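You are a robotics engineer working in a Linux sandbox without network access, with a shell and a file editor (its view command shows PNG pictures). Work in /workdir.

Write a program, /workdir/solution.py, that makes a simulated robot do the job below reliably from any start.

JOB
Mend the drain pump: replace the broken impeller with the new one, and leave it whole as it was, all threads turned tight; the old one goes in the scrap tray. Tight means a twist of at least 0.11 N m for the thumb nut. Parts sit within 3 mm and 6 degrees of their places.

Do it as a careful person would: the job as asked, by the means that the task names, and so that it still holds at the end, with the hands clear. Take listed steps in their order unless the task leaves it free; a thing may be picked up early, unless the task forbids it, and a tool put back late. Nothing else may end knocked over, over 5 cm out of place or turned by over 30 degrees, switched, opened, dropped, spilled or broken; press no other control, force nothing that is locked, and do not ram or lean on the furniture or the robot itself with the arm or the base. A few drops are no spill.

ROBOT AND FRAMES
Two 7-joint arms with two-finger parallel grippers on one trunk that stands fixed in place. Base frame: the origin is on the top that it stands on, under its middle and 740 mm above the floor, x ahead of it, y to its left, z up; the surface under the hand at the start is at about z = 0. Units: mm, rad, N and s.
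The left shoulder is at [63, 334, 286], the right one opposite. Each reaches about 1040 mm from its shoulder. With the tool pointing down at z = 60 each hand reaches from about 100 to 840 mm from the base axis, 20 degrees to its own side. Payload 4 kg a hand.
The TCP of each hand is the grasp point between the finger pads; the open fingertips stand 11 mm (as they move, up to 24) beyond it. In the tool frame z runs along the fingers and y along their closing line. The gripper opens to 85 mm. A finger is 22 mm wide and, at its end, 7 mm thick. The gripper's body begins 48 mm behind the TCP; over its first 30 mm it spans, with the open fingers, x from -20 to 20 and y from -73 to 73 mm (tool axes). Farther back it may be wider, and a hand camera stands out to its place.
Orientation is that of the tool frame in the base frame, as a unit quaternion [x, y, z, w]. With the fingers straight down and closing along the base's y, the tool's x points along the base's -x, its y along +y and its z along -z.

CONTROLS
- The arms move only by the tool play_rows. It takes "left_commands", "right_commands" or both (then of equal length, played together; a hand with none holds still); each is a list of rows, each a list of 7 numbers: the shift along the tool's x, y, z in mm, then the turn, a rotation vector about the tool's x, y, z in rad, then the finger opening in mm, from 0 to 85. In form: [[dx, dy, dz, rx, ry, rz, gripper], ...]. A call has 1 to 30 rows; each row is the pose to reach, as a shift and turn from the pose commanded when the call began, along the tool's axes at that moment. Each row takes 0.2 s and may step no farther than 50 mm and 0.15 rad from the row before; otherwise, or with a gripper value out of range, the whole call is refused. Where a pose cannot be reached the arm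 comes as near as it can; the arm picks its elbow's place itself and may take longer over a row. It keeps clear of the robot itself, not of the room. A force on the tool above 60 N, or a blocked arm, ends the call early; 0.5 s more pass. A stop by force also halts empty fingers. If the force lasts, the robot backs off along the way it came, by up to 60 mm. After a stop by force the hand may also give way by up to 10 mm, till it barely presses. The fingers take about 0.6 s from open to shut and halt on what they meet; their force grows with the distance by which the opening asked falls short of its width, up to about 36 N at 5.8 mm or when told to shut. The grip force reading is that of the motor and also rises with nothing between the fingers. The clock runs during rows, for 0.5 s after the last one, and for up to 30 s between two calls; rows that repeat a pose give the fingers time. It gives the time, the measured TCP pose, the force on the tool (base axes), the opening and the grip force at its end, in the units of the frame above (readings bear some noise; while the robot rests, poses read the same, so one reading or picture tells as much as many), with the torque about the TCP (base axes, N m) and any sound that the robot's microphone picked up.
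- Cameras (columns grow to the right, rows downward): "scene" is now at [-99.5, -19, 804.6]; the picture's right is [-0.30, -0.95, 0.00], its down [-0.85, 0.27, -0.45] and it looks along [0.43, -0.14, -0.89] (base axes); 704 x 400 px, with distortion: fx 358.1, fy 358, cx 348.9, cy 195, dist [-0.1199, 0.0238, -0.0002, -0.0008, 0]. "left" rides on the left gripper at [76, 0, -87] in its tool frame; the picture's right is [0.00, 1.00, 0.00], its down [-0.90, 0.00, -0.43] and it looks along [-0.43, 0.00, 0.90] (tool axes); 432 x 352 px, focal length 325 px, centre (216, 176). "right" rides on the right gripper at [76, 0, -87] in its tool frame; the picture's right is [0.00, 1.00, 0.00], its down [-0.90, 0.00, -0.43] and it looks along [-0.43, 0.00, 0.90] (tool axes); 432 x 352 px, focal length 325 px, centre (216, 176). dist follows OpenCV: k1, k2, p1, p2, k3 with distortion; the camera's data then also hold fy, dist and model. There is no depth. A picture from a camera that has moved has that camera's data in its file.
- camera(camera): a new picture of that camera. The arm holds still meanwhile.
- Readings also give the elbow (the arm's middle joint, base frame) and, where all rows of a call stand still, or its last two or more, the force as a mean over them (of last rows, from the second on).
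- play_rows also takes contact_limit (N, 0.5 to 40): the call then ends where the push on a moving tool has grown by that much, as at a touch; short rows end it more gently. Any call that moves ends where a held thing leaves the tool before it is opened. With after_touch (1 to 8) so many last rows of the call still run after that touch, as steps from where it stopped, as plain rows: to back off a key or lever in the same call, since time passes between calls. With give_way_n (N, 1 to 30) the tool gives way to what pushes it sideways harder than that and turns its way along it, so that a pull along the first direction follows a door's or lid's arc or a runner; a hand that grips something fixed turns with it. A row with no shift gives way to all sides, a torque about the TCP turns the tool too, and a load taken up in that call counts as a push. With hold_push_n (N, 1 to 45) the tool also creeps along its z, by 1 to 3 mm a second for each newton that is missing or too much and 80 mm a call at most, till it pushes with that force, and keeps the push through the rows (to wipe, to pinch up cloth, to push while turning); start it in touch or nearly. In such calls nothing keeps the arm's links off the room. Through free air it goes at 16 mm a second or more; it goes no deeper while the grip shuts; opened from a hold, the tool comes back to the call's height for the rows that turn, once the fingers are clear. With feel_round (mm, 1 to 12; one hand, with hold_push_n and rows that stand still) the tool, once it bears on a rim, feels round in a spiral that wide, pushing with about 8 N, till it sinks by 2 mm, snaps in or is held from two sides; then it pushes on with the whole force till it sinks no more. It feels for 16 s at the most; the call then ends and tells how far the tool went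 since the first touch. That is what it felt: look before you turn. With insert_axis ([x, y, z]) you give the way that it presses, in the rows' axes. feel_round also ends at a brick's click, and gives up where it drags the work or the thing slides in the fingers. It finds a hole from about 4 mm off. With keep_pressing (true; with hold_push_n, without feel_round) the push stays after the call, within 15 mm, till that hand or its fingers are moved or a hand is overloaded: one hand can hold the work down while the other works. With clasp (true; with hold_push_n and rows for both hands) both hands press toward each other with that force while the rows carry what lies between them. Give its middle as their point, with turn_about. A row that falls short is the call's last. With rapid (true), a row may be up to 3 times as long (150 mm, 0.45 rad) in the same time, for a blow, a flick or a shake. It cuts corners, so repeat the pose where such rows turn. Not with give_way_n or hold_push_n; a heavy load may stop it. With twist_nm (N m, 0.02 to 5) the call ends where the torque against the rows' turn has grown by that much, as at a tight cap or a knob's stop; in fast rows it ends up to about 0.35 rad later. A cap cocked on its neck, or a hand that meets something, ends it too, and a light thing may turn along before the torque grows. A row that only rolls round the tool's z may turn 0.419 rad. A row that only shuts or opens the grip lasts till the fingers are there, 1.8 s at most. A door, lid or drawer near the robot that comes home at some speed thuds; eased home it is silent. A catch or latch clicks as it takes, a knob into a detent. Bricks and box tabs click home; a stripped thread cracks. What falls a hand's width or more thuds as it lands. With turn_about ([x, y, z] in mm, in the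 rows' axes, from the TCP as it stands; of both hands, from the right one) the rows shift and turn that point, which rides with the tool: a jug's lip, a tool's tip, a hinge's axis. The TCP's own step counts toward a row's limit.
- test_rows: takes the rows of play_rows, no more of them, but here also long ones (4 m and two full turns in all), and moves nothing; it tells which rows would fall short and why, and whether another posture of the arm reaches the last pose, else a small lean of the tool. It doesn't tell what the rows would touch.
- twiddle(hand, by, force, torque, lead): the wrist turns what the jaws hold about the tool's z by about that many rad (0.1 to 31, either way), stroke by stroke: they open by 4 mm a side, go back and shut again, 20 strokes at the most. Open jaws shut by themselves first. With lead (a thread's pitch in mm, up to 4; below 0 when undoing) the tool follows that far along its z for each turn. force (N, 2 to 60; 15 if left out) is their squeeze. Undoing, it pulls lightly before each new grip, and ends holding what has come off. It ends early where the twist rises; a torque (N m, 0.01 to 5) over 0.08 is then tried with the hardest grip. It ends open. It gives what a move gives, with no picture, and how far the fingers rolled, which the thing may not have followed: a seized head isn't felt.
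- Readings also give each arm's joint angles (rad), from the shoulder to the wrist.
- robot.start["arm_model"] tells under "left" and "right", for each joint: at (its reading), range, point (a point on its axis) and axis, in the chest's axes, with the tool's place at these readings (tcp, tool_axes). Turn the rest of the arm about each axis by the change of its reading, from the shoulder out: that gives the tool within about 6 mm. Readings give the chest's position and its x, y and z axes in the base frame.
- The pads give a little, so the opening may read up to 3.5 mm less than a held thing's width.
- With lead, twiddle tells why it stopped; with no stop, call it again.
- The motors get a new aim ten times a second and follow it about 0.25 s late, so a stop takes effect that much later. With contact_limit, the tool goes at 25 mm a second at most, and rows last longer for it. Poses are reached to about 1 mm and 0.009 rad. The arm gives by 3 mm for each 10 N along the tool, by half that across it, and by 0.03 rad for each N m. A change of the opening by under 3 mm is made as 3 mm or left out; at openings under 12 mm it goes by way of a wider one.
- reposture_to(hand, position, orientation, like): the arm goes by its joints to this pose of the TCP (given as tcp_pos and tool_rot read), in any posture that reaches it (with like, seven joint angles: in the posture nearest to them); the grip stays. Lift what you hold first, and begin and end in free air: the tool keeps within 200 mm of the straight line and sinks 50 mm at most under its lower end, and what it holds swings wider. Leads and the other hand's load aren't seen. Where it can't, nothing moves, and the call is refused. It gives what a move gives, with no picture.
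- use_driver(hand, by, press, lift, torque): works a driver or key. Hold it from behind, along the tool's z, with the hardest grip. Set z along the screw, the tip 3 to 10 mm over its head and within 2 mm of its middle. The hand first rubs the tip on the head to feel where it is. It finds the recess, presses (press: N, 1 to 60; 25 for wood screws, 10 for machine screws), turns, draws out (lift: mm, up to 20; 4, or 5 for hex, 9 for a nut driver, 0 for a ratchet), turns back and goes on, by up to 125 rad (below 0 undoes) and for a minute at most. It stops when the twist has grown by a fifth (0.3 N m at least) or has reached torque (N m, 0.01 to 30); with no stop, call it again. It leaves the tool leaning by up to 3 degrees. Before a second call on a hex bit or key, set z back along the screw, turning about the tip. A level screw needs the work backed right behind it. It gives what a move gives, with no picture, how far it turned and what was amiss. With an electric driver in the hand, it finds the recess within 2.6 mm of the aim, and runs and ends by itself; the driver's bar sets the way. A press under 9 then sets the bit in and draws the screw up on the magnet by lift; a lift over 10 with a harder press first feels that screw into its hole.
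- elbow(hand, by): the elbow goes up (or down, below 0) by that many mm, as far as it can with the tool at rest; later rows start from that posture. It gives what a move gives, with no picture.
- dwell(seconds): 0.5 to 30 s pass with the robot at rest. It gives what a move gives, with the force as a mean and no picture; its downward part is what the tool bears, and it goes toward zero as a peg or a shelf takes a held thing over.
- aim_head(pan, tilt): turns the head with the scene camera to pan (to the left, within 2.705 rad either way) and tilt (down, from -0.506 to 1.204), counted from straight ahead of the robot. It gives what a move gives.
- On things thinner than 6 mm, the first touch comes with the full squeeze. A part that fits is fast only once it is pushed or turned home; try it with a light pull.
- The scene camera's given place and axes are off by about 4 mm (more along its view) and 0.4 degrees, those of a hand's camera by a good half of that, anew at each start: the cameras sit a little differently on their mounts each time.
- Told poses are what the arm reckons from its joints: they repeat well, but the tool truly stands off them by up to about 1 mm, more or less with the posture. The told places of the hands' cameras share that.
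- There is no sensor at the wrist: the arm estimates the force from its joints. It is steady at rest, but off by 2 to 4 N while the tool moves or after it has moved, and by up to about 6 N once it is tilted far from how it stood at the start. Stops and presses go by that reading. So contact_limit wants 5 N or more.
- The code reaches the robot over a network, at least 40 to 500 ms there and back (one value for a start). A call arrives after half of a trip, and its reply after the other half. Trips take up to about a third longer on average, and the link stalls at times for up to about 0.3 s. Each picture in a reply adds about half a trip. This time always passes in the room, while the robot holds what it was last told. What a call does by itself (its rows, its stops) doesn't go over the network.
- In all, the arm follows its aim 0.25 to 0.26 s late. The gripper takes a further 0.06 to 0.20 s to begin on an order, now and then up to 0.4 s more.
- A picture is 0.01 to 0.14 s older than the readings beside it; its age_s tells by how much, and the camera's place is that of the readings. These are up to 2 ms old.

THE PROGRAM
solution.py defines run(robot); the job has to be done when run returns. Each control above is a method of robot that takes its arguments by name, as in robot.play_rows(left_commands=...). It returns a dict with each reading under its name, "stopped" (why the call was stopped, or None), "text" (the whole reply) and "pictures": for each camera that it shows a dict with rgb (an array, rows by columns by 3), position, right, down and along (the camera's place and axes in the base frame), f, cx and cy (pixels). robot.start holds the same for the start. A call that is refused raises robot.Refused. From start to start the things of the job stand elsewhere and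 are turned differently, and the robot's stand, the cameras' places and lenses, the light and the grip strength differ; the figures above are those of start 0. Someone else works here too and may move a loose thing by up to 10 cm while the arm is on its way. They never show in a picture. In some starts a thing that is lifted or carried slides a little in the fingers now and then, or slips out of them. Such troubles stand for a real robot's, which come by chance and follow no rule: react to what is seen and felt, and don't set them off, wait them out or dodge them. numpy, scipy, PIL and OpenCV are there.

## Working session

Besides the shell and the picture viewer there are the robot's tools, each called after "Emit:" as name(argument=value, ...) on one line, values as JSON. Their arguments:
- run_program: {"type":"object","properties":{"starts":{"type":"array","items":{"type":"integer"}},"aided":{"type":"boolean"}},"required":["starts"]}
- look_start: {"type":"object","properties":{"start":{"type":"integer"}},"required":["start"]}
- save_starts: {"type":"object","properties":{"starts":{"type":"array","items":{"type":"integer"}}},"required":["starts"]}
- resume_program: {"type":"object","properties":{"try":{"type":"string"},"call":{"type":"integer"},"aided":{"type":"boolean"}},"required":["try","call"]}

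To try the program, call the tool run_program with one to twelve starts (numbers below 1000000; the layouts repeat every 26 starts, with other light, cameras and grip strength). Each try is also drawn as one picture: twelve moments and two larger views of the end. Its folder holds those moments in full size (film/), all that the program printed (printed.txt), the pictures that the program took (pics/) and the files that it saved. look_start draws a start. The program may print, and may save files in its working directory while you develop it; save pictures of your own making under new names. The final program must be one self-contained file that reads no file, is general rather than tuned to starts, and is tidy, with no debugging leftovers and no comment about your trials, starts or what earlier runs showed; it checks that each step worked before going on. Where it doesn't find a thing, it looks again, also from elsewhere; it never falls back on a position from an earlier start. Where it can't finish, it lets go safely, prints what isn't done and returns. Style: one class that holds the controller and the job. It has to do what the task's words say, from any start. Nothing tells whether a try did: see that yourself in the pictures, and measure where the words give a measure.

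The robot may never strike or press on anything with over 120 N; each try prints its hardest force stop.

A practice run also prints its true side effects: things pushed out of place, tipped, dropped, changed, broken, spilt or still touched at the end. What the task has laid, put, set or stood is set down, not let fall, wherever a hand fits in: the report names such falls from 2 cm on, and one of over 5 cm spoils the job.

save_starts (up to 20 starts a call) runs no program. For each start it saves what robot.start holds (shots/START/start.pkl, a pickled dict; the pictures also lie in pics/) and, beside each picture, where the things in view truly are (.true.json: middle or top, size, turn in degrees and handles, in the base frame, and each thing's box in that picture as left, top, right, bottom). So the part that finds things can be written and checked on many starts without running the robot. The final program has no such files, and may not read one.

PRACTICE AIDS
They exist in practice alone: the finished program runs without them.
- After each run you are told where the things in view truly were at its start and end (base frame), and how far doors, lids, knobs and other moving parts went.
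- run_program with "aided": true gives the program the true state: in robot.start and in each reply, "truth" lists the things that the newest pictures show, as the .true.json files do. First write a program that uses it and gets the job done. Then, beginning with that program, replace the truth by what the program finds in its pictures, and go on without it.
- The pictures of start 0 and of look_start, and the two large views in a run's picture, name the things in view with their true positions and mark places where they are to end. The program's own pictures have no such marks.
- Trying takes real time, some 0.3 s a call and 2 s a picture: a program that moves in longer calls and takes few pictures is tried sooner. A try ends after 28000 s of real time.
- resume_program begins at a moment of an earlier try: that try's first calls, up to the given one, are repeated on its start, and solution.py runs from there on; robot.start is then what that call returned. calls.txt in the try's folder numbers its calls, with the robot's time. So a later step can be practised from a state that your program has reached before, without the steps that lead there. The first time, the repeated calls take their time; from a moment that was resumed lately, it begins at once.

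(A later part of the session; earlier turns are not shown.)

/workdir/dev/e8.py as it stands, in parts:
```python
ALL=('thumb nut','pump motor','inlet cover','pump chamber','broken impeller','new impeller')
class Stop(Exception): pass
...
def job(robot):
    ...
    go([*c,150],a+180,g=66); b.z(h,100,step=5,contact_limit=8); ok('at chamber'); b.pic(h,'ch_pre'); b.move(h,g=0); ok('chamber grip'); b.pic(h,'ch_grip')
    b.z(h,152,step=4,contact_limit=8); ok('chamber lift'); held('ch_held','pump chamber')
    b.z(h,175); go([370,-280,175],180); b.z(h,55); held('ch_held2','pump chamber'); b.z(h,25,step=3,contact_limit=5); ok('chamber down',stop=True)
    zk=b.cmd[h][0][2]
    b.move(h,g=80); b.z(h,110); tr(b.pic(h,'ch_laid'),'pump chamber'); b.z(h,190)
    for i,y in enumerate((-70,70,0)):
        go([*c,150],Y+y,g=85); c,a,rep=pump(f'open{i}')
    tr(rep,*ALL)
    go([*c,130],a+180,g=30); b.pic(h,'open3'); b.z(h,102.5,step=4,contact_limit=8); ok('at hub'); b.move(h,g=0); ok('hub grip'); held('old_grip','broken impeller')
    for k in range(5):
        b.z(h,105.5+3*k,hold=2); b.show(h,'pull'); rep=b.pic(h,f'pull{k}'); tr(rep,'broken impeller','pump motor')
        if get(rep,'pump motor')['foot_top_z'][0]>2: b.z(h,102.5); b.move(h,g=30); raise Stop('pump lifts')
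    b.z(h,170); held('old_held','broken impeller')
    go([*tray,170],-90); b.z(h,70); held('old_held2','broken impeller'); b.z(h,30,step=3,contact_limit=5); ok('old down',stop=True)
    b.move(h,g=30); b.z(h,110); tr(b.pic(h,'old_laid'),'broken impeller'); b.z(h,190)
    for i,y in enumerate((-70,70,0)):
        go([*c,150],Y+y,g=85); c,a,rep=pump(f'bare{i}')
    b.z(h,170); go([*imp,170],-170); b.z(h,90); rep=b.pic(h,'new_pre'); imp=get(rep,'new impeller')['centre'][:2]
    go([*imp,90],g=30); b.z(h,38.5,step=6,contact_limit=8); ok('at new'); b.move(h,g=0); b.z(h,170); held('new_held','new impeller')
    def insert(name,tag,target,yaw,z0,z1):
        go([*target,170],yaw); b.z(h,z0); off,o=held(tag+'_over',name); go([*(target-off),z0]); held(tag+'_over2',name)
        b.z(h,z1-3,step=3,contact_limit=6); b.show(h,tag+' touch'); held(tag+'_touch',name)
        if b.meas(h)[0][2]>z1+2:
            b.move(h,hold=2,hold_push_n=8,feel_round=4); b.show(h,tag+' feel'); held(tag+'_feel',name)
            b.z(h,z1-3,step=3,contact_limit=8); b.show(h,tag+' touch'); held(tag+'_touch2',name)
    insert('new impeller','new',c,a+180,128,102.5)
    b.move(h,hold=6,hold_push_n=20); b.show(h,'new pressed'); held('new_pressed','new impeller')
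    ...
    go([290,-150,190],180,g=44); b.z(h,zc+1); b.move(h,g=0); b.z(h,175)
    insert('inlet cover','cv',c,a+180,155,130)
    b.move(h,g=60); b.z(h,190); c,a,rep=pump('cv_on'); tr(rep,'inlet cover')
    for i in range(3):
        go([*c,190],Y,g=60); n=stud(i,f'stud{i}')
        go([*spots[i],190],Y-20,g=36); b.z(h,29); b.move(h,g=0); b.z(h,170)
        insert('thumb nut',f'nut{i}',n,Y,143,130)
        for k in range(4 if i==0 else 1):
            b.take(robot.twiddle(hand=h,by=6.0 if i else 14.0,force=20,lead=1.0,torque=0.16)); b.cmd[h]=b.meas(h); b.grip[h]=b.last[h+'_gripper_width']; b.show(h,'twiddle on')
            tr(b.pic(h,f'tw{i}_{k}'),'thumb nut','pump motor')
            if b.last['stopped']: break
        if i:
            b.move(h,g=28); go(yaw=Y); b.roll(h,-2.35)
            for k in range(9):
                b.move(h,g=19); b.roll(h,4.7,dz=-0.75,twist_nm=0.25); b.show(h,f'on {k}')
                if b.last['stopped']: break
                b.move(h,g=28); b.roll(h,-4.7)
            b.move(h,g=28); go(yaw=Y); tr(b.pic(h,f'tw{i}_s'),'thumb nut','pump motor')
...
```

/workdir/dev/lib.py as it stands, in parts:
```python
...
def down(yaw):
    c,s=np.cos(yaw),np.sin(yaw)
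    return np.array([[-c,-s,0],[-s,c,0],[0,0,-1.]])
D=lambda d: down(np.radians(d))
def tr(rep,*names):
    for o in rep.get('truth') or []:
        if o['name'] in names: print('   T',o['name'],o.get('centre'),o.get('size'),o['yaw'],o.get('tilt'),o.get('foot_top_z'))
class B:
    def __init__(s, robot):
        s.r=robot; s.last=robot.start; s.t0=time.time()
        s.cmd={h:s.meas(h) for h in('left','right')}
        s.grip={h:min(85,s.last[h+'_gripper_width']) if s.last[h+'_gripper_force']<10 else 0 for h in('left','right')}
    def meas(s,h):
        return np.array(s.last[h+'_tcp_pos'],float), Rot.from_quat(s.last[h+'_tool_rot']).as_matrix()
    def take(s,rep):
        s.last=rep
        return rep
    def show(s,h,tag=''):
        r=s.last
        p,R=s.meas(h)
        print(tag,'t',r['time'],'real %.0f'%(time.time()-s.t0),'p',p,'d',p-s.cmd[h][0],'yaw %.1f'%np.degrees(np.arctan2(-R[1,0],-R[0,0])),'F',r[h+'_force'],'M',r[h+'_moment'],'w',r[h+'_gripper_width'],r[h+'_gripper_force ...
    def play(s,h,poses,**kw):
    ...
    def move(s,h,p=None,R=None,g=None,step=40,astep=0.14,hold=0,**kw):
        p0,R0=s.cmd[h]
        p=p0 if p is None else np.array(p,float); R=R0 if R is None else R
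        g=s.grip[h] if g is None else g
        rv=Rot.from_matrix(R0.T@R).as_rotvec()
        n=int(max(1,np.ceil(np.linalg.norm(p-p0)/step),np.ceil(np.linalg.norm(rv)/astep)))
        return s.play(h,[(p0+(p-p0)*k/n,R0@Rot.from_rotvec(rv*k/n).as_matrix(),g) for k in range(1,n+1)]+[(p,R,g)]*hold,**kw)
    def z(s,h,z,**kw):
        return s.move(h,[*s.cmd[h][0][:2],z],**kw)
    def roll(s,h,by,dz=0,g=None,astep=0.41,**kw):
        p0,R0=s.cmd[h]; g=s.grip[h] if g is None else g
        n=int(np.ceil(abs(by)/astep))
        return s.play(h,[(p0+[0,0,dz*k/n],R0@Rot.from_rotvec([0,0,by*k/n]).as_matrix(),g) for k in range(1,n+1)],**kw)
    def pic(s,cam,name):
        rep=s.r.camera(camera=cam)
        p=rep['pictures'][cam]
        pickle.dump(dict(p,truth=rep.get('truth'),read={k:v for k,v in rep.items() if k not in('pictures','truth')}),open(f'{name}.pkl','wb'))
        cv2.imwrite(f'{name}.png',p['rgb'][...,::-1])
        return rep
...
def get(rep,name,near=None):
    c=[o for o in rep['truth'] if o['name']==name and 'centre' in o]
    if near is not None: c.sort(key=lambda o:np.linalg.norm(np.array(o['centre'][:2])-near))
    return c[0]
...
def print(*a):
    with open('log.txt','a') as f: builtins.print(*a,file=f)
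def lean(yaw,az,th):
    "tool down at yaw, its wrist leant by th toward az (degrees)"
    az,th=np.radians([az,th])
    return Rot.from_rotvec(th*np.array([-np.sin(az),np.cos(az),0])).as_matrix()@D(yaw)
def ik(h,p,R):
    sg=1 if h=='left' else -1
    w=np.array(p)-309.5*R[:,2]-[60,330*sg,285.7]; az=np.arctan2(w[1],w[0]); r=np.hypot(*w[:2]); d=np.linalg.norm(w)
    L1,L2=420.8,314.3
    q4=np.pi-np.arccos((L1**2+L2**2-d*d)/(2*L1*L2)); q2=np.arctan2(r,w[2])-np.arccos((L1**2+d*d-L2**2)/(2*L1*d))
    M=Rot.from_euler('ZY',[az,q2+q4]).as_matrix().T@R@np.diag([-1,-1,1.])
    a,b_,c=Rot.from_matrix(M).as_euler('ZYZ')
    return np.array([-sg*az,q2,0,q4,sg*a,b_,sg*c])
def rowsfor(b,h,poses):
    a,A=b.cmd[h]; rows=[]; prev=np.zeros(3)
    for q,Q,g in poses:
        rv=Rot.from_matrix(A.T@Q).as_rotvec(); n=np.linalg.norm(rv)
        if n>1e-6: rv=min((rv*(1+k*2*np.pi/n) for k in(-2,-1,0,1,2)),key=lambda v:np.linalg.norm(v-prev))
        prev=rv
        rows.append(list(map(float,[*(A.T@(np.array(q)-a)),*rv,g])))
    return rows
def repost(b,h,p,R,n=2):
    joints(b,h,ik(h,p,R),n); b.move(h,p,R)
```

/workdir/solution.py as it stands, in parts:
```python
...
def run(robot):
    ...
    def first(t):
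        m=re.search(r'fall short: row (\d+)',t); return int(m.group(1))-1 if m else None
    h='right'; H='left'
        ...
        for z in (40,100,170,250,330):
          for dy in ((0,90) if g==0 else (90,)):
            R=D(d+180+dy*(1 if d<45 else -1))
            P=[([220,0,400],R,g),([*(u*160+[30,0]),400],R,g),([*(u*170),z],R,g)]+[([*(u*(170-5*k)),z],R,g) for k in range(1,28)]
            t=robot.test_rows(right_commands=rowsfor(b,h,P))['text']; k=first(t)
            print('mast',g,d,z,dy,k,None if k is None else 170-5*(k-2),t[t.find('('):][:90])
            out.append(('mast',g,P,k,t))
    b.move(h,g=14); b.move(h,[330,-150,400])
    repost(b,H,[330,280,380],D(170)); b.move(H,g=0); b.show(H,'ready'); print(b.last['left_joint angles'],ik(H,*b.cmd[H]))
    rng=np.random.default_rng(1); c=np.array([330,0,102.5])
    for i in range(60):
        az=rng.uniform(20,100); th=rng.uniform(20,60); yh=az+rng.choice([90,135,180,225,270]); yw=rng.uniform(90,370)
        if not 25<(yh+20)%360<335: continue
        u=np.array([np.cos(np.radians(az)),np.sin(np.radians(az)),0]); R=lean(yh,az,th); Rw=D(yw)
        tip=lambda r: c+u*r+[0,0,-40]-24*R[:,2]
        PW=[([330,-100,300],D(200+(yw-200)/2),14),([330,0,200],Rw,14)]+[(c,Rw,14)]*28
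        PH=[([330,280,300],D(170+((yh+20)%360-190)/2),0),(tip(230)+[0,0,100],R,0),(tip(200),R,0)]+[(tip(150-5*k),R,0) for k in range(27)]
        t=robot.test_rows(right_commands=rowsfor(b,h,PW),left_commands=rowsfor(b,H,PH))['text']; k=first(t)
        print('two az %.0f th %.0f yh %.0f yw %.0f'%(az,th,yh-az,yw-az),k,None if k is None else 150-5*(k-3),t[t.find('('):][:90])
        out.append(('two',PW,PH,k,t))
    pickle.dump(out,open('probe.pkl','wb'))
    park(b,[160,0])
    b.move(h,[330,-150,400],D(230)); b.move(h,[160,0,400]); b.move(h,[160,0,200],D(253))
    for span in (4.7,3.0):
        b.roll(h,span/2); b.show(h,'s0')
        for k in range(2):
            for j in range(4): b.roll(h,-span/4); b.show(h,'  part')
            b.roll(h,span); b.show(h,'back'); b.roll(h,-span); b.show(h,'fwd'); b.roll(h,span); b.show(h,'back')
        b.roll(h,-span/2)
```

```bash
cd /workdir; cut -c1-150 runs/011_start7/log.txt
```

```text
ready t 11.0 real 11 p [330.    0.9 400.1] d [0.  0.9 0.1] yaw -160.0 F [-0.8, -1.3, 0.1] M [0.08, -0.1, 0.07] w 85.2 0.1 q7 -0.524  []
[0.906, 0.272, 0.033, 1.239, -0.01, 1.632, -0.524] [ 0.89  0.27  0.    1.24 -0.    1.63 -0.54]
mast 0 0 40 0 24 60 (row 25: the arm would meet the robot's body; short by 7.0 mm and 0.0 rad; no clear postur
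mast 0 0 40 90 20 80 (row 21: the arm would meet the robot's body; short by 7.0 mm and 0.0 rad; no clear postur
mast 0 0 100 0 27 45 (row 28: the arm would meet the robot's body; short by 6.0 mm and 0.0 rad; no clear postur
mast 0 0 100 90 24 60 (row 25: the arm would meet the robot's body; short by 5.0 mm and 0.0 rad; no clear postur
mast 0 0 170 0 None None h
mast 0 0 170 90 28 40 (row 29: the arm would meet the robot's body; short by 7.0 mm and 0.0 rad; no clear postur
mast 0 0 250 0 None None h
mast 0 0 250 90 None None h
mast 0 0 330 0 None None h
mast 0 0 330 90 None None h
mast 0 45 40 0 23 65 (row 24: the arm would meet the robot's body; short by 4.0 mm and 0.0 rad; no clear postur
mast 0 45 40 90 19 85 (row 20: the arm would meet the robot's body; short by 7.0 mm and 0.0 rad; no clear postur
mast 0 45 100 0 26 50 (row 27: the arm would meet the robot's body; short by 7.0 mm and 0.0 rad; no clear postur
mast 0 45 100 90 23 65 (row 24: the arm would meet the robot's body; short by 4.0 mm and 0.0 rad; no clear postur
mast 0 45 170 0 29 35 (row 30: the arm would meet the robot's body; short by 6.0 mm and 0.0 rad; no clear postur
mast 0 45 170 90 26 50 (row 27: the arm would meet the robot's body; short by 3.0 mm and 0.0 rad; no clear postur
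mast 0 45 250 0 None None h
mast 0 45 250 90 None None h
mast 0 45 330 0 None None h
mast 0 45 330 90 None None h
mast 0 90 40 0 22 70 (row 23: the arm would meet the robot's body; short by 3.0 mm and 0.0 rad; no clear postur
mast 0 90 40 90 20 80 (row 21: the arm would meet the robot's body; short by 7.0 mm and 0.0 rad; no clear postur
mast 0 90 100 0 23 65 (row 24: the arm would meet the robot's body; short by 7.0 mm and 0.0 rad; no clear postur
mast 0 90 100 90 21 75 (row 22: the arm would meet the robot's body; short by 6.0 mm and 0.0 rad; no clear postur
mast 0 90 170 0 None None h
mast 0 90 170 90 26 50 (row 27: the arm would meet the robot's body; short by 7.0 mm and 0.0 rad; no clear postur
mast 0 90 250 0 None None h
mast 0 90 250 90 None None h
mast 0 90 330 0 None None h
mast 0 90 330 90 None None h
mast 60 0 40 90 17 95 (row 18: the arm would meet the robot's body; short by 3.0 mm and 0.0 rad; no clear postur
mast 60 0 100 90 22 70 (row 23: the arm would meet the robot's body; short by 7.0 mm and 0.0 rad; no clear postur
mast 60 0 170 90 26 50 (row 27: the arm would meet the robot's body; short by 6.0 mm and 0.0 rad; no clear postur
mast 60 0 250 90 None None h
mast 60 0 330 90 None None h
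mast 60 45 40 90 17 95 (row 18: the arm would meet the robot's body; short by 3.0 mm and 0.0 rad; no clear postur
mast 60 45 100 90 22 70 (row 23: the arm would meet the robot's body; short by 7.0 mm and 0.0 rad; no clear postur
mast 60 45 170 90 25 55 (row 26: the arm would meet the robot's body; short by 7.0 mm and 0.0 rad; no clear postur
mast 60 45 250 90 None None h
mast 60 45 330 90 None None h
mast 60 90 40 90 17 95 (row 18: the arm would meet the robot's body; short by 3.0 mm and 0.0 rad; no clear postur
mast 60 90 100 90 20 80 (row 21: the arm would meet the robot's body; short by 6.0 mm and 0.0 rad; no clear postur
mast 60 90 170 90 22 70 (row 23: the arm would meet the robot's body; short by 5.0 mm and 0.0 rad; no clear postur
mast 60 90 250 90 None None h
mast 60 90 330 90 None None h
ready t 42.7 real 67 p [330.2 280.4 380. ] d [0.2 0.4 0. ] yaw 170.1 F [-0.6, -2.5, -0.6] M [0.36, -0.15, 0.02] w 0.0 25.0 q7 -0.005  []
[0.19, -0.089, 0.012, 1.709, 0.002, 1.529, -0.005] [ 0.18 -0.09  0.    1.71 -0.    1.52 -0.01]
two az 61 th 58 yh 90 yw 295 None None h
two az 45 th 37 yh 90 yw 277 None None h
two az 53 th 42 yh 90 yw 248 None None h
two az 63 th 33 yh 90 yw 248 None None h
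two az 44 th 38 yh 270 yw 159 None None h
two az 36 th 30 yh 90 yw 264 None None h
two az 42 th 39 yh 90 yw 317 None None h
two az 33 th 59 yh 180 yw 90 None None h
two az 70 th 51 yh 180 yw 192 None None h
two az 25 th 46 yh 180 yw 304 None None h
two az 67 th 30 yh 135 yw 165 None None h
two az 86 th 47 yh 225 yw 58 None None h
two az 84 th 28 yh 225 yw 29 None None h
two az 42 th 20 yh 270 yw 229 None None h
two az 71 th 52 yh 135 yw 289 None None h
two az 32 th 39 yh 135 yw 176 None None h
two az 94 th 53 yh 180 yw 181 None None h
two az 40 th 51 yh 270 yw 110 None None h
two az 87 th 23 yh 225 yw 50 None None h
two az 34 th 36 yh 180 yw 129 None None h
two az 54 th 24 yh 90 yw 214 None None h
two az 50 th 49 yh 180 yw 160 None None h
two az 89 th 45 yh 225 yw 227 None None h
two az 39 th 30 yh 90 yw 71 None None h
two az 41 th 51 yh 90 yw 85 None None h
two az 50 th 37 yh 225 yw 226 None None h
two az 56 th 43 yh 180 yw 237 None None h
two az 29 th 28 yh 180 yw 149 None None h
two az 45 th 43 yh 135 yw 317 None None h
two az 82 th 52 yh 225 yw 175 None None h
two az 26 th 40 yh 180 yw 101 None None h
two az 60 th 51 yh 135 yw 112 None None h
two az 52 th 32 yh 90 yw 275 None None h
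two az 30 th 49 yh 225 yw 170 None None h
two az 39 th 54 yh 90 yw 161 None None h
two az 98 th 45 yh 270 yw 138 2 155 (row 3: joint 4 at its end (1 is at the shoulder); short by 59.0 mm and 0.0 rad; another p
two az 45 th 36 yh 225 yw 309 None None h
two az 36 th 60 yh 225 yw 155 None None h
two az 71 th 35 yh 225 yw 125 None None h
two az 60 th 21 yh 90 yw 302 None None h
two az 43 th 50 yh 180 yw 171 None None h
two az 37 th 56 yh 135 yw 138 None None h
two az 100 th 30 yh 90 yw 228 2 155 (row 3: joint 4 at its end (1 is at the shoulder); short by 54.0 mm and 0.0 rad; another p
two az 68 th 52 yh 225 yw 123 None None h
two az 81 th 21 yh 225 yw 134 None None h
two az 50 th 39 yh 225 yw 103 None None h
two az 65 th 36 yh 90 yw 247 None None h
two az 68 th 54 yh 90 yw 190 None None h
two az 43 th 51 yh 225 yw 117 None None h
s0 t 73.7 real 116 p [160.1   0.3 199.9] d [ 0.1  0.3 -0.1] yaw 118.2 F [0.4, -0.3, 0.3] M [-0.05, -0.03, -0.04] w 14.0 0.1 q7 -1.641  []
  part t 75.3 real 118 p [161.2   0.1 199.9] d [ 1.2  0.1 -0.1] yaw -174.0 F [1.1, 0.5, -1.4] M [-0.14, 0.11, 0.23] w 14.0 0.0 q7 -0.986  []
  part t 77.8 real 121 p [160.3   0.6 199.6] d [ 0.3  0.6 -0.4] yaw -107.1 F [-0.1, -0.5, 1.2] M [0.03, -0.15, -0.07] w 14.0 0.0 q7 -0.098  []
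  part t 79.5 real 122 p [160.7   0.1 199.6] d [ 0.7  0.1 -0.4] yaw -39.6 F [0.6, 0.8, -1.0] M [-0.23, 0.06, 0.15] w 14.0 0.0 q7 0.611  []
  part t 81.3 real 124 p [160.    0.3 199.1] d [ 0.   0.3 -0.9] yaw 27.5 F [-0.3, 0.2, -0.6] M [0.08, -0.08, 0.08] w 14.0 0.0 q7 1.306  []
back t 85.6 real 129 p [159.6   1.  199.4] d [-0.4  1.  -0.6] yaw 118.3 F [0.9, -0.8, 0.3] M [0.01, 0.1, 0.03] w 14.0 0.1 q7 -1.417  []
fwd t 89.9 real 133 p [160.1   0.8 199.8] d [ 0.1  0.8 -0.2] yaw 27.5 F [0.4, -0.7, 2.4] M [0.11, 0.11, 0.18] w 14.0 0.0 q7 1.304  []
back t 94.2 real 138 p [159.4   1.  199.8] d [-0.6  1.  -0.2] yaw 118.2 F [-0.8, -2.4, -0.5] M [0.52, -0.18, 0.11] w 14.0 0.0 q7 -1.422  []
  part t 95.8 real 139 p [159.7   0.5 199.5] d [-0.3  0.5 -0.5] yaw -174.2 F [0.6, 0.1, 1.4] M [0.05, 0.03, -0.02] w 14.0 0.0 q7 -0.883  []
  part t 97.5 real 141 p [160.1   0.3 199.4] d [ 0.1  0.3 -0.6] yaw -106.8 F [1.2, -1.1, -0.1] M [0.16, 0.23, 0.07] w 14.0 0.2 q7 -0.007  []
  part t 99.1 real 143 p [160.2   0.2 200.1] d [0.2 0.2 0.1] yaw -39.5 F [0.2, -1.6, 1.8] M [0.26, 0.04, 0.11] w 14.0 0.1 q7 0.812  []
  part t 100.6 real 145 p [160.4   1.2 199.8] d [ 0.4  1.2 -0.2] yaw 27.8 F [-0.6, -0.6, -0.2] M [0.11, -0.21, 0.07] w 14.0 0.1 q7 1.312  []
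back t 104.9 real 149 p [159.6   0.8 199.7] d [-0.4  0.8 -0.3] yaw 118.2 F [0.6, -1.0, -0.9] M [0.03, 0.01, 0.17] w 14.0 0.0 q7 -1.422  []
fwd t 109.2 real 153 p [160.7   0.9 199.6] d [ 0.7  0.9 -0.4] yaw 27.4 F [0.8, 0.7, -1.2] M [-0.01, 0.01, 0.15] w 14.0 0.0 q7 1.304  []
back t 113.5 real 158 p [160.    0.5 199.5] d [ 0.   0.5 -0.5] yaw 118.2 F [0.3, -0.8, -0.7] M [-0.06, -0.14, 0.23] w 14.0 0.1 q7 -1.421  []
s0 t 117.8 real 162 p [159.6   0.7 199.6] d [-0.4  0.7 -0.4] yaw 167.0 F [-0.4, -1.3, 0.0] M [0.12, -0.12, -0.05] w 14.0 0.0 q7 -1.051  []
  part t 119.1 real 164 p [159.9   0.1 199.8] d [-0.1  0.1 -0.2] yaw -149.9 F [-0.3, -0.1, 0.4] M [-0.19, 0.01, 0.05] w 14.0 0.1 q7 -0.576  []
  part t 120.4 real 165 p [160.4   0.6 199.3] d [ 0.4  0.6 -0.7] yaw -106.8 F [-0.2, -0.6, -0.3] M [0.06, 0.03, 0.11] w 14.0 0.2 q7 -0.01  []
  part t 121.8 real 166 p [160.    0.2 199.5] d [ 0.   0.2 -0.5] yaw -64.1 F [-0.2, -0.5, 0.3] M [0.04, 0.09, 0.22] w 14.0 0.1 q7 0.527  []
  part t 123.2 real 168 p [160.4   0.3 199.5] d [ 0.4  0.3 -0.5] yaw -20.9 F [0.5, -0.6, 0.9] M [0.0, 0.08, 0.04] w 14.0 0.0 q7 0.935  []
back t 126.4 real 171 p [159.4   0.4 200. ] d [-0.6  0.4  0. ] yaw 166.6 F [-0.2, 0.3, 1.1] M [-0.19, 0.05, 0.08] w 14.0 0.0 q7 -1.171  []
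fwd t 129.4 real 173 p [160.6   0.5 199.6] d [ 0.6  0.5 -0.4] yaw -20.9 F [0.9, -0.4, -1.3] M [0.01, 0.1, 0.15] w 14.0 0.0 q7 0.785  []
back t 132.4 real 176 p [159.7   1.1 199.9] d [-0.3  1.1 -0.1] yaw 167.0 F [-1.2, 0.3, -0.8] M [0.16, -0.39, 0.16] w 14.0 0.1 q7 -1.161  []
  part t 133.7 real 178 p [160.2   0.5 199.6] d [ 0.2  0.5 -0.4] yaw -149.7 F [0.7, -1.0, 0.2] M [0.06, 0.23, 0.16] w 14.0 0.2 q7 -0.63  []
  part t 135.1 real 179 p [160.1   0.5 199.6] d [ 0.1  0.5 -0.4] yaw -106.7 F [-0.4, -1.4, 0.0] M [0.14, -0.1, -0.11] w 14.0 0.0 q7 -0.066  []
  part t 136.5 real 180 p [160.5   0.9 199.6] d [ 0.5  0.9 -0.4] yaw -63.9 F [0.6, -1.2, -0.3] M [0.15, 0.18, 0.1] w 14.0 0.1 q7 0.457  []
  part t 137.8 real 181 p [160.6   0.8 200.1] d [0.6 0.8 0.1] yaw -20.7 F [-0.8, -0.6, 0.6] M [0.08, -0.15, 0.02] w 14.0 0.1 q7 0.794  []
back t 140.9 real 184 p [159.4   0.9 199.7] d [-0.6  0.9 -0.3] yaw 166.9 F [-0.3, -0.4, 0.1] M [-0.07, -0.01, 0.14] w 14.0 0.1 q7 -1.161  []
fwd t 143.9 real 187 p [160.9   0.8 199.7] d [ 0.9  0.8 -0.3] yaw -21.0 F [0.9, 0.0, -0.2] M [-0.08, 0.06, 0.1] w 14.0 0.0 q7 0.777  []
back t 146.9 real 190 p [159.1   0.7 199.6] d [-0.9  0.7 -0.4] yaw 166.8 F [0.9, -0.3, 0.4] M [-0.04, 0.23, -0.16] w 14.0 0.0 q7 -1.171  []
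```

```bash
cd /workdir; cat >> dev/lib.py <<'E'
def fk2(h,q):
    sg=1 if h=='left' else -1
    R=Rot.from_euler('ZY',[-sg*q[0],q[1]]).as_matrix(); p=np.array([60,330*sg,285.7])+420.8*R[:,2]
    R=R@Rot.from_euler('ZY',[sg*q[2],q[3]]).as_matrix(); p=p+314.3*R[:,2]
    R=R@Rot.from_euler('ZYZ',[sg*q[4],q[5],sg*q[6]]).as_matrix()@np.diag([-1,-1,1.])
    return p+309.5*R[:,2],R
def joints(b,h,q,n=1):
    q0=np.array(b.last[h+'_joint angles'])
    for k in range(1,n+1):
        qq=q0+(np.array(q)-q0)*k/n
        p,R=fk2(h,qq)
        b.take(b.r.reposture_to(hand=h,position=list(map(float,p)),orientation=list(map(float,Rot.from_matrix(R).as_quat())),like=list(map(float,qq))))
        b.cmd[h]=b.meas(h)
E
cat > dev/e10.py <<'E'
import re
ALL=('thumb nut','pump motor','inlet cover','pump chamber','broken impeller','new impeller')
class Stop(Exception): pass
def run(robot):
    try: job(robot)
    except Stop as e: print('STOP',e)
def job(robot):
    b=B(robot); c=np.array([166,-4.]); imp=np.array([22,151.]); tray=np.array([124,174.])
    h,H='right','left'; Y=-107; base=np.array([60,-330.]); zc=zk=40.2
    spots=[(300,-39),(301,21),(299,81)]; local=[(50,0),(-21,45),(-21,-45)]
    def first(t):
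        m=re.search(r'fall short: row (\d+)',t); return int(m.group(1))-1 if m else None
    def ok(tag,tol=4.5,stop=False):
        b.show(h,tag)
        if (b.last['stopped'] and not stop) or np.linalg.norm(b.meas(h)[0]-b.cmd[h][0])>tol:
            tr(b.pic(h,'fail'),*ALL); b.move(h,g=min(85,b.last[h+'_gripper_width']+12)); raise Stop(tag)
    def go(p=None,yaw=None,g=None):
        p0,R0=b.cmd[h]; p=p0 if p is None else np.array(p,float); g=b.grip[h] if g is None else g
        y0=np.arctan2(-R0[1,0],-R0[0,0]); a0=np.arctan2(*(p0[:2]-base)[::-1]); a1=np.arctan2(*(p[:2]-base)[::-1])
        ref=a0+np.pi+b.last[h+'_joint angles'][6]; y0+=2*np.pi*np.round((ref-y0)/2/np.pi)
        y1=y0 if yaw is None else a1+(np.radians(yaw)-a1)%(2*np.pi)
        n=int(max(1,np.ceil(np.linalg.norm(p-p0)/40),np.ceil(abs(y1-y0)/0.14)))
        b.play(h,[(p0+(p-p0)*k/n,down(y0+(y1-y0)*k/n),g) for k in range(1,n+1)]); 
        if b.last['stopped'] or np.linalg.norm(b.meas(h)[0]-p)>4.5: ok('go')
    def pump(tag):
        rep=b.pic(h,tag); m=get(rep,'pump motor'); tr(rep,'pump motor')
        return np.array(m['centre'][:2]),m['yaw']+90,rep
    def held(tag,name):
        rep=b.pic(h,tag); tr(rep,name); b.show(h,tag)
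        if b.last[h+'_gripper_width']<5: raise Stop('lost '+tag)
        o=get(rep,name,b.meas(h)[0][:2]); return np.array(o['centre'][:2])-b.meas(h)[0][:2],o
    def stud(i,tag):
        c,a,rep=pump(tag); a=np.radians(a)
        return c+np.array([[np.cos(a),-np.sin(a)],[np.sin(a),np.cos(a)]])@local[i]
    print(list(robot.start)); b.grip[h]=30; b.grip[H]=85
    b.z(h,250); go([250,-130,300],-30)
    R=lean(215,35,35); P=np.array([*(c+36*np.array([np.cos(1.0),np.sin(1.0)])),62+6.3])-24*R[:,2]
    repost(b,H,P+[60,40,220],R,3); b.move(H,g=0); b.move(H,P+[0,0,70]); b.pic(H,'h_over'); b.move(H,P+[0,0,10]); b.show(H,'H near')
    b.move(H,P-[0,0,6],step=2,contact_limit=6); b.show(H,'H touch'); print('expected',P); b.pic(H,'h_touch')
    out=[]
    for yw in range(100,420,30):
      for az in (215,170):
        u=np.array([np.cos(np.radians(az)),np.sin(np.radians(az)),0]); C=np.array([*c,102.5+20])
        PW=[([250,-130,300],D(330+(yw-330)/2),14),(C+u*45+[0,-40,150],D(yw),14),(C+u*45,D(yw),14)]+[(C+u*(45-4*k),D(yw),14) for k in range(1,28)]
        t=robot.test_rows(right_commands=rowsfor(b,h,PW))['text']; k=first(t)
        print('two',yw,az,k,None if k is None else 45-4*(k-2),t[t.find('('):][:70]); out.append((PW,k,t,b.meas(H),b.last['left_joint angles']))
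    pickle.dump(out,open('probe.pkl','wb'))
    b.move(H,hold=9,hold_push_n=25,insert_axis=list(map(float,R.T@[0,0,-1])),keep_pressing=True); b.show(H,'H press')
    go([*c,200],20); go([*c,135]); c,a,rep=pump('two_hands'); b.pic('scene','two_scene')
    go([*c,135]); b.z(h,102.5,step=4,contact_limit=8); ok('at hub'); b.move(h,g=0); ok('hub grip'); held('old_grip','broken impeller')
    for k in range(13):
        b.z(h,104.5+2*k,hold=1); b.show(h,'pull'); print('     H',b.last['left_tcp_pos'],b.last['left_force']); rep=b.pic(h,f'pull{k}'); tr(rep,'broken impeller','pump motor')
        if get(rep,'pump motor')['foot_top_z'][0]>3: b.z(h,102.5); b.move(h,g=30); raise Stop('pump lifts')
    b.z(h,200); held('old_held','broken impeller'); go([250,-130,300],-30)
    b.cmd[H]=b.meas(H); b.move(H,P+[0,0,70]); b.move(H,P+[60,40,220]); b.show(H,'H away'); joints(b,H,[1.26,-0.55,0,0.8,0,1.2,0],3)
    go([200,50,200],-90); go([*tray,170],-90); b.z(h,70); held('old_held2','broken impeller'); b.z(h,30,step=3,contact_limit=5); ok('old down',stop=True)
    b.move(h,g=30); b.z(h,110); tr(b.pic(h,'old_laid'),'broken impeller'); b.z(h,190)
    for i,y in enumerate((-70,70,0)):
        go([*c,150],Y+y,g=85); c,a,rep=pump(f'bare{i}')
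    b.z(h,170); go([110,150,170],-170); go([*imp,170],-170); b.z(h,90); rep=b.pic(h,'new_pre'); imp=get(rep,'new impeller')['centre'][:2]
    go([*imp,90],g=30); b.z(h,38.5,step=6,contact_limit=8); ok('at new'); b.move(h,g=0); b.z(h,170); held('new_held','new impeller'); go([110,150,170])
    def insert(name,tag,target,yaw,z0,z1):
        go([*target,170],yaw); b.z(h,z0); off,o=held(tag+'_over',name)
        if name=='inlet cover': off=off-14.3*np.array([np.cos(np.radians(o['yaw']+90)),np.sin(np.radians(o['yaw']+90))])
        if name in('inlet cover','pump chamber'): yaw+=a-(o['yaw']+90)
        go([*(target-off),z0],yaw); held(tag+'_over2',name)
        b.z(h,z1-3,step=3,contact_limit=6); b.show(h,tag+' touch'); held(tag+'_touch',name)
        if b.meas(h)[0][2]>z1+2 and name!='new impeller':
            b.move(h,hold=2,hold_push_n=8,feel_round=4); b.show(h,tag+' feel'); held(tag+'_feel',name)
            b.z(h,z1-3,step=3,contact_limit=8); b.show(h,tag+' touch'); held(tag+'_touch2',name)
    insert('new impeller','new',c,a+180,128,102.5)
    if b.meas(h)[0][2]>116: b.move(h,hold=2,hold_push_n=8,feel_round=4); b.show(h,'new feel'); held('new_feel','new impeller')
    for f in (10,15,20,25,30,35):
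        b.move(h,hold=5,hold_push_n=f); b.show(h,f'new pressed {f}'); held(f'new_pressed{f}','new impeller')
    b.move(h,g=30); b.z(h,150); c,a,rep=pump('new_on'); tr(rep,'new impeller'); b.z(h,190)
    go([370,-280,190],180,g=66); b.z(h,zk+1); b.move(h,g=0); b.z(h,175)
    insert('pump chamber','ch',c,a+180,153,100)
    b.move(h,g=70); b.z(h,170); c,a,rep=pump('ch_on'); tr(rep,'pump chamber'); b.z(h,190)
    go([290,-150,190],180,g=44); b.z(h,zc+1); b.move(h,g=0); b.z(h,175)
    insert('inlet cover','cv',c,a+180,155,130)
    b.move(h,g=60); b.z(h,190); c,a,rep=pump('cv_on'); tr(rep,'inlet cover')
    for i in range(2):
        go([*c,190],Y,g=60); n=stud(i,f'stud{i}')
        go([*spots[i],190],Y-20,g=36); b.z(h,29); b.move(h,g=0); b.z(h,170)
        insert('thumb nut',f'nut{i}',n,Y,143,130)
        if i==0:
          for k in range(5):
            b.take(robot.twiddle(hand=h,by=12.0,force=20,lead=1.0,torque=0.16)); b.cmd[h]=b.meas(h); b.grip[h]=b.last[h+'_gripper_width']; b.show(h,'twiddle on')
            tr(b.pic(h,f'tw{i}_{k}'),'thumb nut','pump motor')
            if b.last['stopped']: break
        if i:
            b.move(h,g=28); go(yaw=Y); b.roll(h,-2.35)
            for k in range(11):
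                b.move(h,g=19); b.roll(h,4.7,dz=-0.75,twist_nm=0.25); b.show(h,f'on {k}'); st=b.last['stopped']
                if k>5 or st: tr(b.pic(h,f'on{k}'),'thumb nut','pump motor')
                if st: break
                b.move(h,g=28); b.roll(h,-4.7)
        b.move(h,g=34); b.z(h,190); tr(b.pic(h,f'done{i}'),'thumb nut','pump motor')
E
cat dev/lib.py dev/e10.py > solution.py; python3 - <<'E'
from solution import *
import builtins
R=lean(215,35,35); builtins.print(R[:,2],R[:,0]); q=ik('left',[200,40,300],R); builtins.print(q,fk2('left',q)[0],np.abs(fk2('left',q)[1]-R).max())
builtins.print(fk2('right',[-0.002, 0.353, 0.752, 1.37, -0.239, 1.51, -2.403]),fk2('left',[0.628, 0.564, -0.204, 0.883, 0.11, 1.705, 2.354]))
E
```

```text
[-0.47 -0.33 -0.82] [ 0.67  0.47 -0.57]
[ 0.58  0.15  0.    1.91 -0.58  1.37 -0.99] [200.  40. 300.] 3.3306690738754696e-16
(array([ 437.93, -541.21,  352.11]), array([[-1., -0.,  0.],
       [-0.,  1., -0.],
       [-0., -0., -1.]])) (array([461.79, -22.22, 373.33]), array([[-1., -0., -0.],
       [-0.,  1.,  0.],
       [ 0.,  0., -1.]]))
```

```bash
cd /workdir; ls runs | tail -4; tail -5 solution.py | cut -c1-160
```

```text
010_start59
010_start7
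010_start85
011_start7
                b.move(h,g=19); b.roll(h,4.7,dz=-0.75,twist_nm=0.25); b.show(h,f'on {k}'); st=b.last['stopped']
                if k>5 or st: tr(b.pic(h,f'on{k}'),'thumb nut','pump motor')
                if st: break
                b.move(h,g=28); b.roll(h,-4.7)
        b.move(h,g=34); b.z(h,190); tr(b.pic(h,f'done{i}'),'thumb nut','pump motor')
```

Emit:
resume_program(try="010_start7", call=210, aided=true)

```text
start 7: the program ran to its end; ended at 600 s after 102 calls; force stops 0; side effects: none; picture: runs/012_start7/film.png
truly, at the start (base frame, mm): new impeller middle [22.0, 151.0, 11.0], turned -27.0 degrees; pump chamber middle [160.0, 0.0, 76.0], turned -90.0 degrees; inlet cover middle [174.0, 0.0, 108.0], turned -90.0 degrees; thumb nut middle [210.0, 0.0, 104.0], turned -90.0 degrees; thumb nut middle [139.0, 45.0, 104.0], turned -90.0 degrees; thumb nut middle [139.0, -45.0, 104.0], turned -90.0 degrees; scrap tray top [124.0, 174.0, 4.0], turned -84.0 degrees; leaflet middle [502.0, 67.0, 133.0], turned -90.0 degrees; pump motor middle [160.0, 0.0, 55.0], turned -90.0 degrees; scrap tray middle [124.0, 174.0, 13.0], turned -84.0 degrees
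truly, at the end (base frame, mm): new impeller middle [18.0, 244.0, 11.0], turned -27.0 degrees; pump chamber middle [370.0, -280.0, 14.0], turned -89.0 degrees; broken impeller middle [126.0, 174.0, 15.0], turned 160.0 degrees; scrap tray middle [124.0, 174.0, 13.0], turned -84.0 degrees; pump motor middle [166.0, -4.0, 55.0], turned -89.0 degrees
```

```bash
cd /workdir; cut -c1-230 runs/012_start7/log.txt | sed 's/ \[\]$//'
```

```text
['stopped', 'text', 'time', 'left_tcp_pos', 'left_tool_rot', 'left_force', 'left_moment', 'left_gripper_width', 'left_gripper_force', 'left_joint angles', 'left_elbow', 'right_tcp_pos', 'right_tool_rot', 'right_force', 'right_mome
H near t 503.6 real 25 p [196.9  34.8  97.3] d [ 0.17  0.61 -0.66] yaw -145.2 F [-0.4, -1.9, 3.5] M [0.41, -0.47, 0.05] w 0.0 24.4 q7 -0.565 
H touch t 505.9 real 28 p [196.9  34.4  87.9] d [0. 0. 0.] yaw -145.1 F [1.2, -1.1, 3.2] M [0.29, -0.18, -0.08] w 0.0 24.9 q7 -0.543 stopped in row 8 (left hand): the force on the tool changed by as much as was asked; the commande
expected [196.73  34.19  87.96]
two 100 215 None None h
two 100 170 None None h
two 130 215 None None h
two 130 170 None None h
two 160 215 None None h
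two 160 170 None None h
two 190 215 25 -47 (row 26: the arm would meet the other arm; short by 3.0 mm and 0.0 rad
two 190 170 None None h
two 220 215 27 -55 (row 28: the arm would meet the other arm; short by 5.0 mm and 0.0 rad
two 220 170 None None h
two 250 215 25 -47 (row 26: the arm would meet the other arm; short by 4.0 mm and 0.0 rad
two 250 170 None None h
two 280 215 None None h
two 280 170 None None h
two 310 215 None None h
two 310 170 None None h
two 340 215 None None h
two 340 170 None None h
two 370 215 None None h
two 370 170 None None h
two 400 215 None None h
two 400 170 None None h
H press t 515.3 real 51 p [196.9  34.4  87.7] d [0. 0. 0.] yaw -145.4 F [0.8, 0.4, 24.9] M [0.31, -0.05, -0.09] w 0.0 20.6 q7 -0.532 
   T pump motor [166.0, -4.0, 54.0] [150.0, 122.0, 109.0] -89.0 0 [0.0, 109.0]
at hub t 523.2 real 70 p [165.9  -3.6 104.3] d [-0.1  0.4  1.8] yaw 19.6 F [-0.7, -1.5, 3.7] M [0.24, -0.12, 0.09] w 30.4 0.1 q7 1.855 
hub grip t 524.5 real 75 p [165.9  -3.5 104.2] d [-0.1  0.5  1.7] yaw 19.6 F [-1.0, -1.1, 3.8] M [0.14, -0.11, 0.14] w 13.2 30.9 q7 1.857 
   T broken impeller [166.0, -4.0, 74.0] [41.0, 41.0, 21.0] -89.0 0 [63.0, 85.0]
old_grip t 524.5 real 76 p [165.9  -3.5 104.2] d [-0.1  0.5  1.7] yaw 19.6 F [-1.0, -1.1, 3.8] M [0.14, -0.11, 0.14] w 13.2 30.9 q7 1.857 
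pull t 526.1 real 81 p [165.9  -3.6 104.6] d [-0.1  0.4  0.1] yaw 19.6 F [-0.5, 0.6, -0.9] M [-0.07, -0.14, 0.07] w 13.2 31.2 q7 1.861 
     H [197.0, 34.5, 87.7] [1.4, 2.5, 24.5]
   T broken impeller [166.0, -4.0, 74.0] [41.0, 41.0, 21.0] -89.0 0 [64.0, 85.0]
   T pump motor [166.0, -4.0, 54.0] [150.0, 122.0, 109.0] -89.0 0 [0.0, 109.0]
pull t 527.7 real 86 p [166.   -3.3 106.7] d [0.  0.7 0.2] yaw 19.6 F [-0.1, 0.7, -2.2] M [-0.1, -0.02, 0.0] w 13.2 30.8 q7 1.869 
     H [196.9, 34.4, 87.7] [1.7, 1.8, 24.9]
   T broken impeller [166.0, -4.0, 77.0] [41.0, 41.0, 21.0] -89.0 0 [66.0, 87.0]
   T pump motor [166.0, -4.0, 54.0] [150.0, 122.0, 109.0] -89.0 0 [0.0, 109.0]
pull t 529.2 real 92 p [165.7  -3.4 108.4] d [-0.3  0.6 -0.1] yaw 19.6 F [0.1, 0.8, -3.0] M [-0.27, 0.08, 0.05] w 13.2 31.2 q7 1.873 
     H [196.9, 34.4, 87.7] [1.6, 1.4, 24.9]
   T broken impeller [166.0, -4.0, 78.0] [41.0, 41.0, 21.0] -89.0 0 [68.0, 89.0]
   T pump motor [166.0, -4.0, 54.0] [150.0, 122.0, 109.0] -89.0 0 [0.0, 109.0]
pull t 530.7 real 97 p [165.8  -3.3 110.9] d [-0.2  0.7  0.4] yaw 19.6 F [0.3, 0.9, -2.5] M [-0.16, 0.1, -0.1] w 13.2 30.8 q7 1.876 
     H [196.9, 34.4, 87.7] [1.5, 1.3, 24.7]
   T broken impeller [166.0, -4.0, 81.0] [41.0, 41.0, 21.0] -89.0 0 [70.0, 91.0]
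   T pump motor [166.0, -4.0, 54.0] [150.0, 122.0, 109.0] -89.0 0 [0.0, 109.0]
pull t 532.4 real 103 p [166.1  -3.7 112.6] d [0.1 0.3 0.1] yaw 19.6 F [-0.1, 0.6, -2.8] M [-0.18, -0.03, -0.02] w 13.2 30.9 q7 1.88 
     H [196.9, 34.4, 87.7] [1.5, 1.4, 24.8]
   T broken impeller [166.0, -4.0, 83.0] [41.0, 41.0, 21.0] -89.0 0 [72.0, 93.0]
   T pump motor [166.0, -4.0, 54.0] [150.0, 122.0, 109.0] -89.0 0 [0.0, 109.0]
pull t 534.0 real 108 p [166.1  -3.7 114.8] d [0.1 0.3 0.3] yaw 19.6 F [-0.3, 0.3, -3.0] M [-0.07, -0.07, -0.11] w 13.2 30.8 q7 1.883 
     H [196.9, 34.4, 87.7] [1.6, 1.3, 25.0]
   T broken impeller [166.0, -4.0, 85.0] [41.0, 41.0, 21.0] -89.0 0 [74.0, 95.0]
   T pump motor [166.0, -4.0, 54.0] [150.0, 122.0, 109.0] -89.0 0 [0.0, 109.0]
pull t 535.5 real 113 p [165.9  -3.4 116.4] d [-0.1  0.6 -0.1] yaw 19.6 F [-0.3, 0.5, -3.2] M [-0.16, -0.04, -0.06] w 13.2 30.7 q7 1.887 
     H [196.9, 34.4, 87.7] [1.7, 1.3, 24.8]
   T broken impeller [166.0, -4.0, 86.0] [41.0, 41.0, 21.0] -89.0 0 [76.0, 97.0]
   T pump motor [166.0, -4.0, 54.0] [150.0, 122.0, 109.0] -89.0 0 [0.0, 109.0]
pull t 537.1 real 118 p [166.1  -3.3 119.7] d [0.1 0.7 1.2] yaw 19.6 F [-0.2, -0.4, -0.3] M [0.01, -0.21, 0.06] w 13.2 30.8 q7 1.892 
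     H [196.9, 34.4, 87.7] [1.5, 1.3, 25.0]
   T broken impeller [166.0, -4.0, 89.0] [41.0, 41.0, 21.0] -89.0 0 [79.0, 100.0]
   T pump motor [166.0, -4.0, 54.0] [150.0, 122.0, 109.0] -89.0 0 [0.0, 109.0]
pull t 538.7 real 123 p [166.   -3.4 121.4] d [0.  0.6 0.9] yaw 19.6 F [0.6, -0.3, -0.5] M [-0.05, -0.11, 0.01] w 13.2 30.7 q7 1.895 
     H [196.9, 34.4, 87.7] [1.5, 1.4, 24.8]
   T broken impeller [166.0, -4.0, 91.0] [41.0, 41.0, 21.0] -89.0 0 [81.0, 102.0]
   T pump motor [166.0, -4.0, 54.0] [150.0, 122.0, 109.0] -89.0 0 [0.0, 109.0]
pull t 540.3 real 126 p [165.9  -3.6 123.4] d [-0.1  0.4  0.9] yaw 19.6 F [1.0, -0.1, -1.0] M [-0.03, 0.01, 0.0] w 13.2 30.6 q7 1.899 
     H [196.9, 34.4, 87.7] [1.5, 1.4, 24.9]
   T broken impeller [166.0, -4.0, 93.0] [41.0, 41.0, 21.0] -90.0 0 [83.0, 104.0]
   T pump motor [166.0, -4.0, 54.0] [150.0, 122.0, 109.0] -89.0 0 [0.0, 109.0]
pull t 541.9 real 131 p [166.2  -3.4 125.6] d [0.2 0.6 1.1] yaw 19.6 F [1.2, 0.4, -0.5] M [-0.11, 0.15, 0.06] w 13.2 30.7 q7 1.902 
     H [196.9, 34.4, 87.7] [1.5, 1.2, 24.7]
   T broken impeller [166.0, -4.0, 95.0] [41.0, 41.0, 21.0] -90.0 0 [84.0, 106.0]
   T pump motor [166.0, -4.0, 54.0] [150.0, 122.0, 109.0] -89.0 0 [0.0, 109.0]
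pull t 543.4 real 137 p [165.9  -3.4 127.5] d [-0.1  0.6  1. ] yaw 19.6 F [1.4, 0.3, -0.3] M [-0.11, 0.27, 0.06] w 13.2 30.8 q7 1.906 
     H [196.9, 34.4, 87.7] [1.5, 1.4, 24.9]
   T broken impeller [166.0, -4.0, 97.0] [41.0, 41.0, 21.0] -90.0 0 [86.0, 108.0]
   T pump motor [166.0, -4.0, 54.0] [150.0, 122.0, 109.0] -89.0 0 [0.0, 109.0]
pull t 545.0 real 141 p [165.7  -3.5 129.4] d [-0.3  0.5  0.9] yaw 19.6 F [1.7, -0.3, 0.1] M [0.04, 0.26, -0.07] w 13.2 31.1 q7 1.909 
     H [196.9, 34.4, 87.7] [1.3, 1.3, 24.7]
   T broken impeller [166.0, -4.0, 99.0] [41.0, 41.0, 21.0] -90.0 0 [88.0, 110.0]
   T pump motor [166.0, -4.0, 54.0] [150.0, 122.0, 109.0] -89.0 0 [0.0, 109.0]
   T broken impeller [166.0, -4.0, 171.0] [41.0, 41.0, 21.0] -90.0 1 [160.0, 182.0]
old_held t 546.6 real 147 p [166.2  -4.2 201.3] d [ 0.2 -0.2  1.3] yaw 19.6 F [1.1, 0.1, -0.4] M [-0.03, -0.04, 0.04] w 13.2 30.9 q7 2.044 
H away t 552.3 real 162 p [254.6  72.8 300.1] d [-2.13 -1.39 -7.86] yaw -145.1 F [0.2, -2.6, 0.8] M [0.26, -0.23, -0.22] w 0.0 24.9 q7 -0.885 
   T broken impeller [126.0, 174.0, 41.0] [41.0, 41.0, 21.0] 160.0 1 [30.0, 52.0]
old_held2 t 564.6 real 191 p [125.5 174.3  71.1] d [1.5 0.3 1.1] yaw -90.3 F [-0.2, 0.6, 0.8] M [-0.09, 0.08, -0.03] w 13.2 31.2 q7 0.003 
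old down t 568.1 real 198 p [125.6 174.8  44.4] d [0. 0. 0.] yaw -90.3 F [0.9, -0.5, 2.0] M [0.01, 0.02, 0.33] w 13.2 30.4 q7 -0.005 stopped in row 12 (right hand): the force on the tool changed by as much as was asked; the comman
   T broken impeller [126.0, 174.0, 15.0] [41.0, 41.0, 21.0] 160.0 0 [4.0, 25.0]
   T pump motor [166.0, -4.0, 55.0] [150.0, 122.0, 109.0] -89.0 0 [0.0, 109.0]
   T pump motor [166.0, -4.0, 55.0] [150.0, 122.0, 109.0] -89.0 0 [0.0, 109.0]
   T pump motor [166.0, -4.0, 55.0] [150.0, 122.0, 109.0] -89.0 0 [0.0, 109.0]
at new t 596.7 real 238 p [ 21.6 150.6  38. ] d [-0.4 -0.4 -0.5] yaw -170.2 F [-0.4, -0.6, 0.7] M [0.09, -0.08, 0.05] w 29.6 0.1 q7 -1.395 
   T new impeller [18.0, 244.0, 11.0] [41.0, 41.0, 21.0] -27.0 0 [0.0, 21.0]
new_held t 599.8 real 242 p [ 21.4 150.3 170.2] d [-0.6 -0.7  0.2] yaw -170.2 F [0.2, 0.4, -2.0] M [-0.22, 0.16, -0.08] w 0.0 24.8 q7 -1.422 
STOP lost new_held
```

```bash
cd /workdir; cat > dev/e11.py <<'E'
def run(robot):
    b=B(robot); c=np.array([166,-4.]); h='right'; b.grip[h]=30
    def st(tag):
        b.show(h,tag); rep=b.pic(h,'p'); tr(rep,'broken impeller','pump motor'); return get(rep,'pump motor')['foot_top_z'][0], get(rep,'broken impeller')['foot_top_z'][0]
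    def attempt(tag,z,yaw):
        b.move(h,[*c,125],D((yaw+181)/2)); b.move(h,R=D(yaw)); b.z(h,z,step=4,contact_limit=8); b.move(h,g=0); st(tag+' grip')
        for k in range(3):
            b.z(h,z+2*(k+1),hold=1); p,i=st(tag+' pull')
        return p,i
    for tag,z,yaw in (('A',102.5,181),('B',104.5,181),('C',103,380)):
        p,i=attempt(tag,z,yaw)
        if i-p>66:
            print('slid'); b.z(h,z-1,step=2,contact_limit=12); st('back'); b.move(h,g=30); b.z(h,125); continue
        if tag=='A' and False:
            for a in (0.3,-0.6,0.3): b.roll(h,a); st('twist')
        b.z(h,z); b.move(h,g=30); b.z(h,125)
E
cat dev/lib.py dev/e11.py > solution.py
```

```text
(no output)
```

Emit:
resume_program(try="010_start7", call=210, aided=true)

```text
start 7: the program ran to its end; ended at 529 s after 42 calls; force stops 0; side effects: none; picture: runs/013_start7/film.png
truly, at the start (base frame, mm): new impeller middle [22.0, 151.0, 11.0], turned -27.0 degrees; pump chamber middle [160.0, 0.0, 76.0], turned -90.0 degrees; inlet cover middle [174.0, 0.0, 108.0], turned -90.0 degrees; thumb nut middle [210.0, 0.0, 104.0], turned -90.0 degrees; thumb nut middle [139.0, 45.0, 104.0], turned -90.0 degrees; thumb nut middle [139.0, -45.0, 104.0], turned -90.0 degrees; scrap tray top [124.0, 174.0, 4.0], turned -84.0 degrees; leaflet middle [502.0, 67.0, 133.0], turned -90.0 degrees; pump motor middle [160.0, 0.0, 55.0], turned -90.0 degrees; scrap tray middle [124.0, 174.0, 13.0], turned -84.0 degrees
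truly, at the end (base frame, mm): new impeller middle [22.0, 151.0, 11.0], turned -27.0 degrees; pump chamber middle [370.0, -280.0, 14.0], turned -89.0 degrees; inlet cover middle [304.0, -151.0, 18.0], turned -90.0 degrees; thumb nut middle [300.0, -39.0, 8.0], turned -126.0 degrees; thumb nut middle [301.0, 21.0, 8.0], turned -117.0 degrees; thumb nut middle [299.0, 81.0, 8.0], turned -114.0 degrees; broken impeller middle [167.0, -5.0, 74.0], turned -90.0 degrees; scrap tray top [124.0, 174.0, 4.0], turned -84.0 degrees; pump motor middle [167.0, -5.0, 55.0], turned -89.0 degrees; scrap tray middle [124.0, 174.0, 13.0], turned -84.0 degrees; leaflet middle [502.0, 67.0, 133.0], turned -90.0 degrees
```

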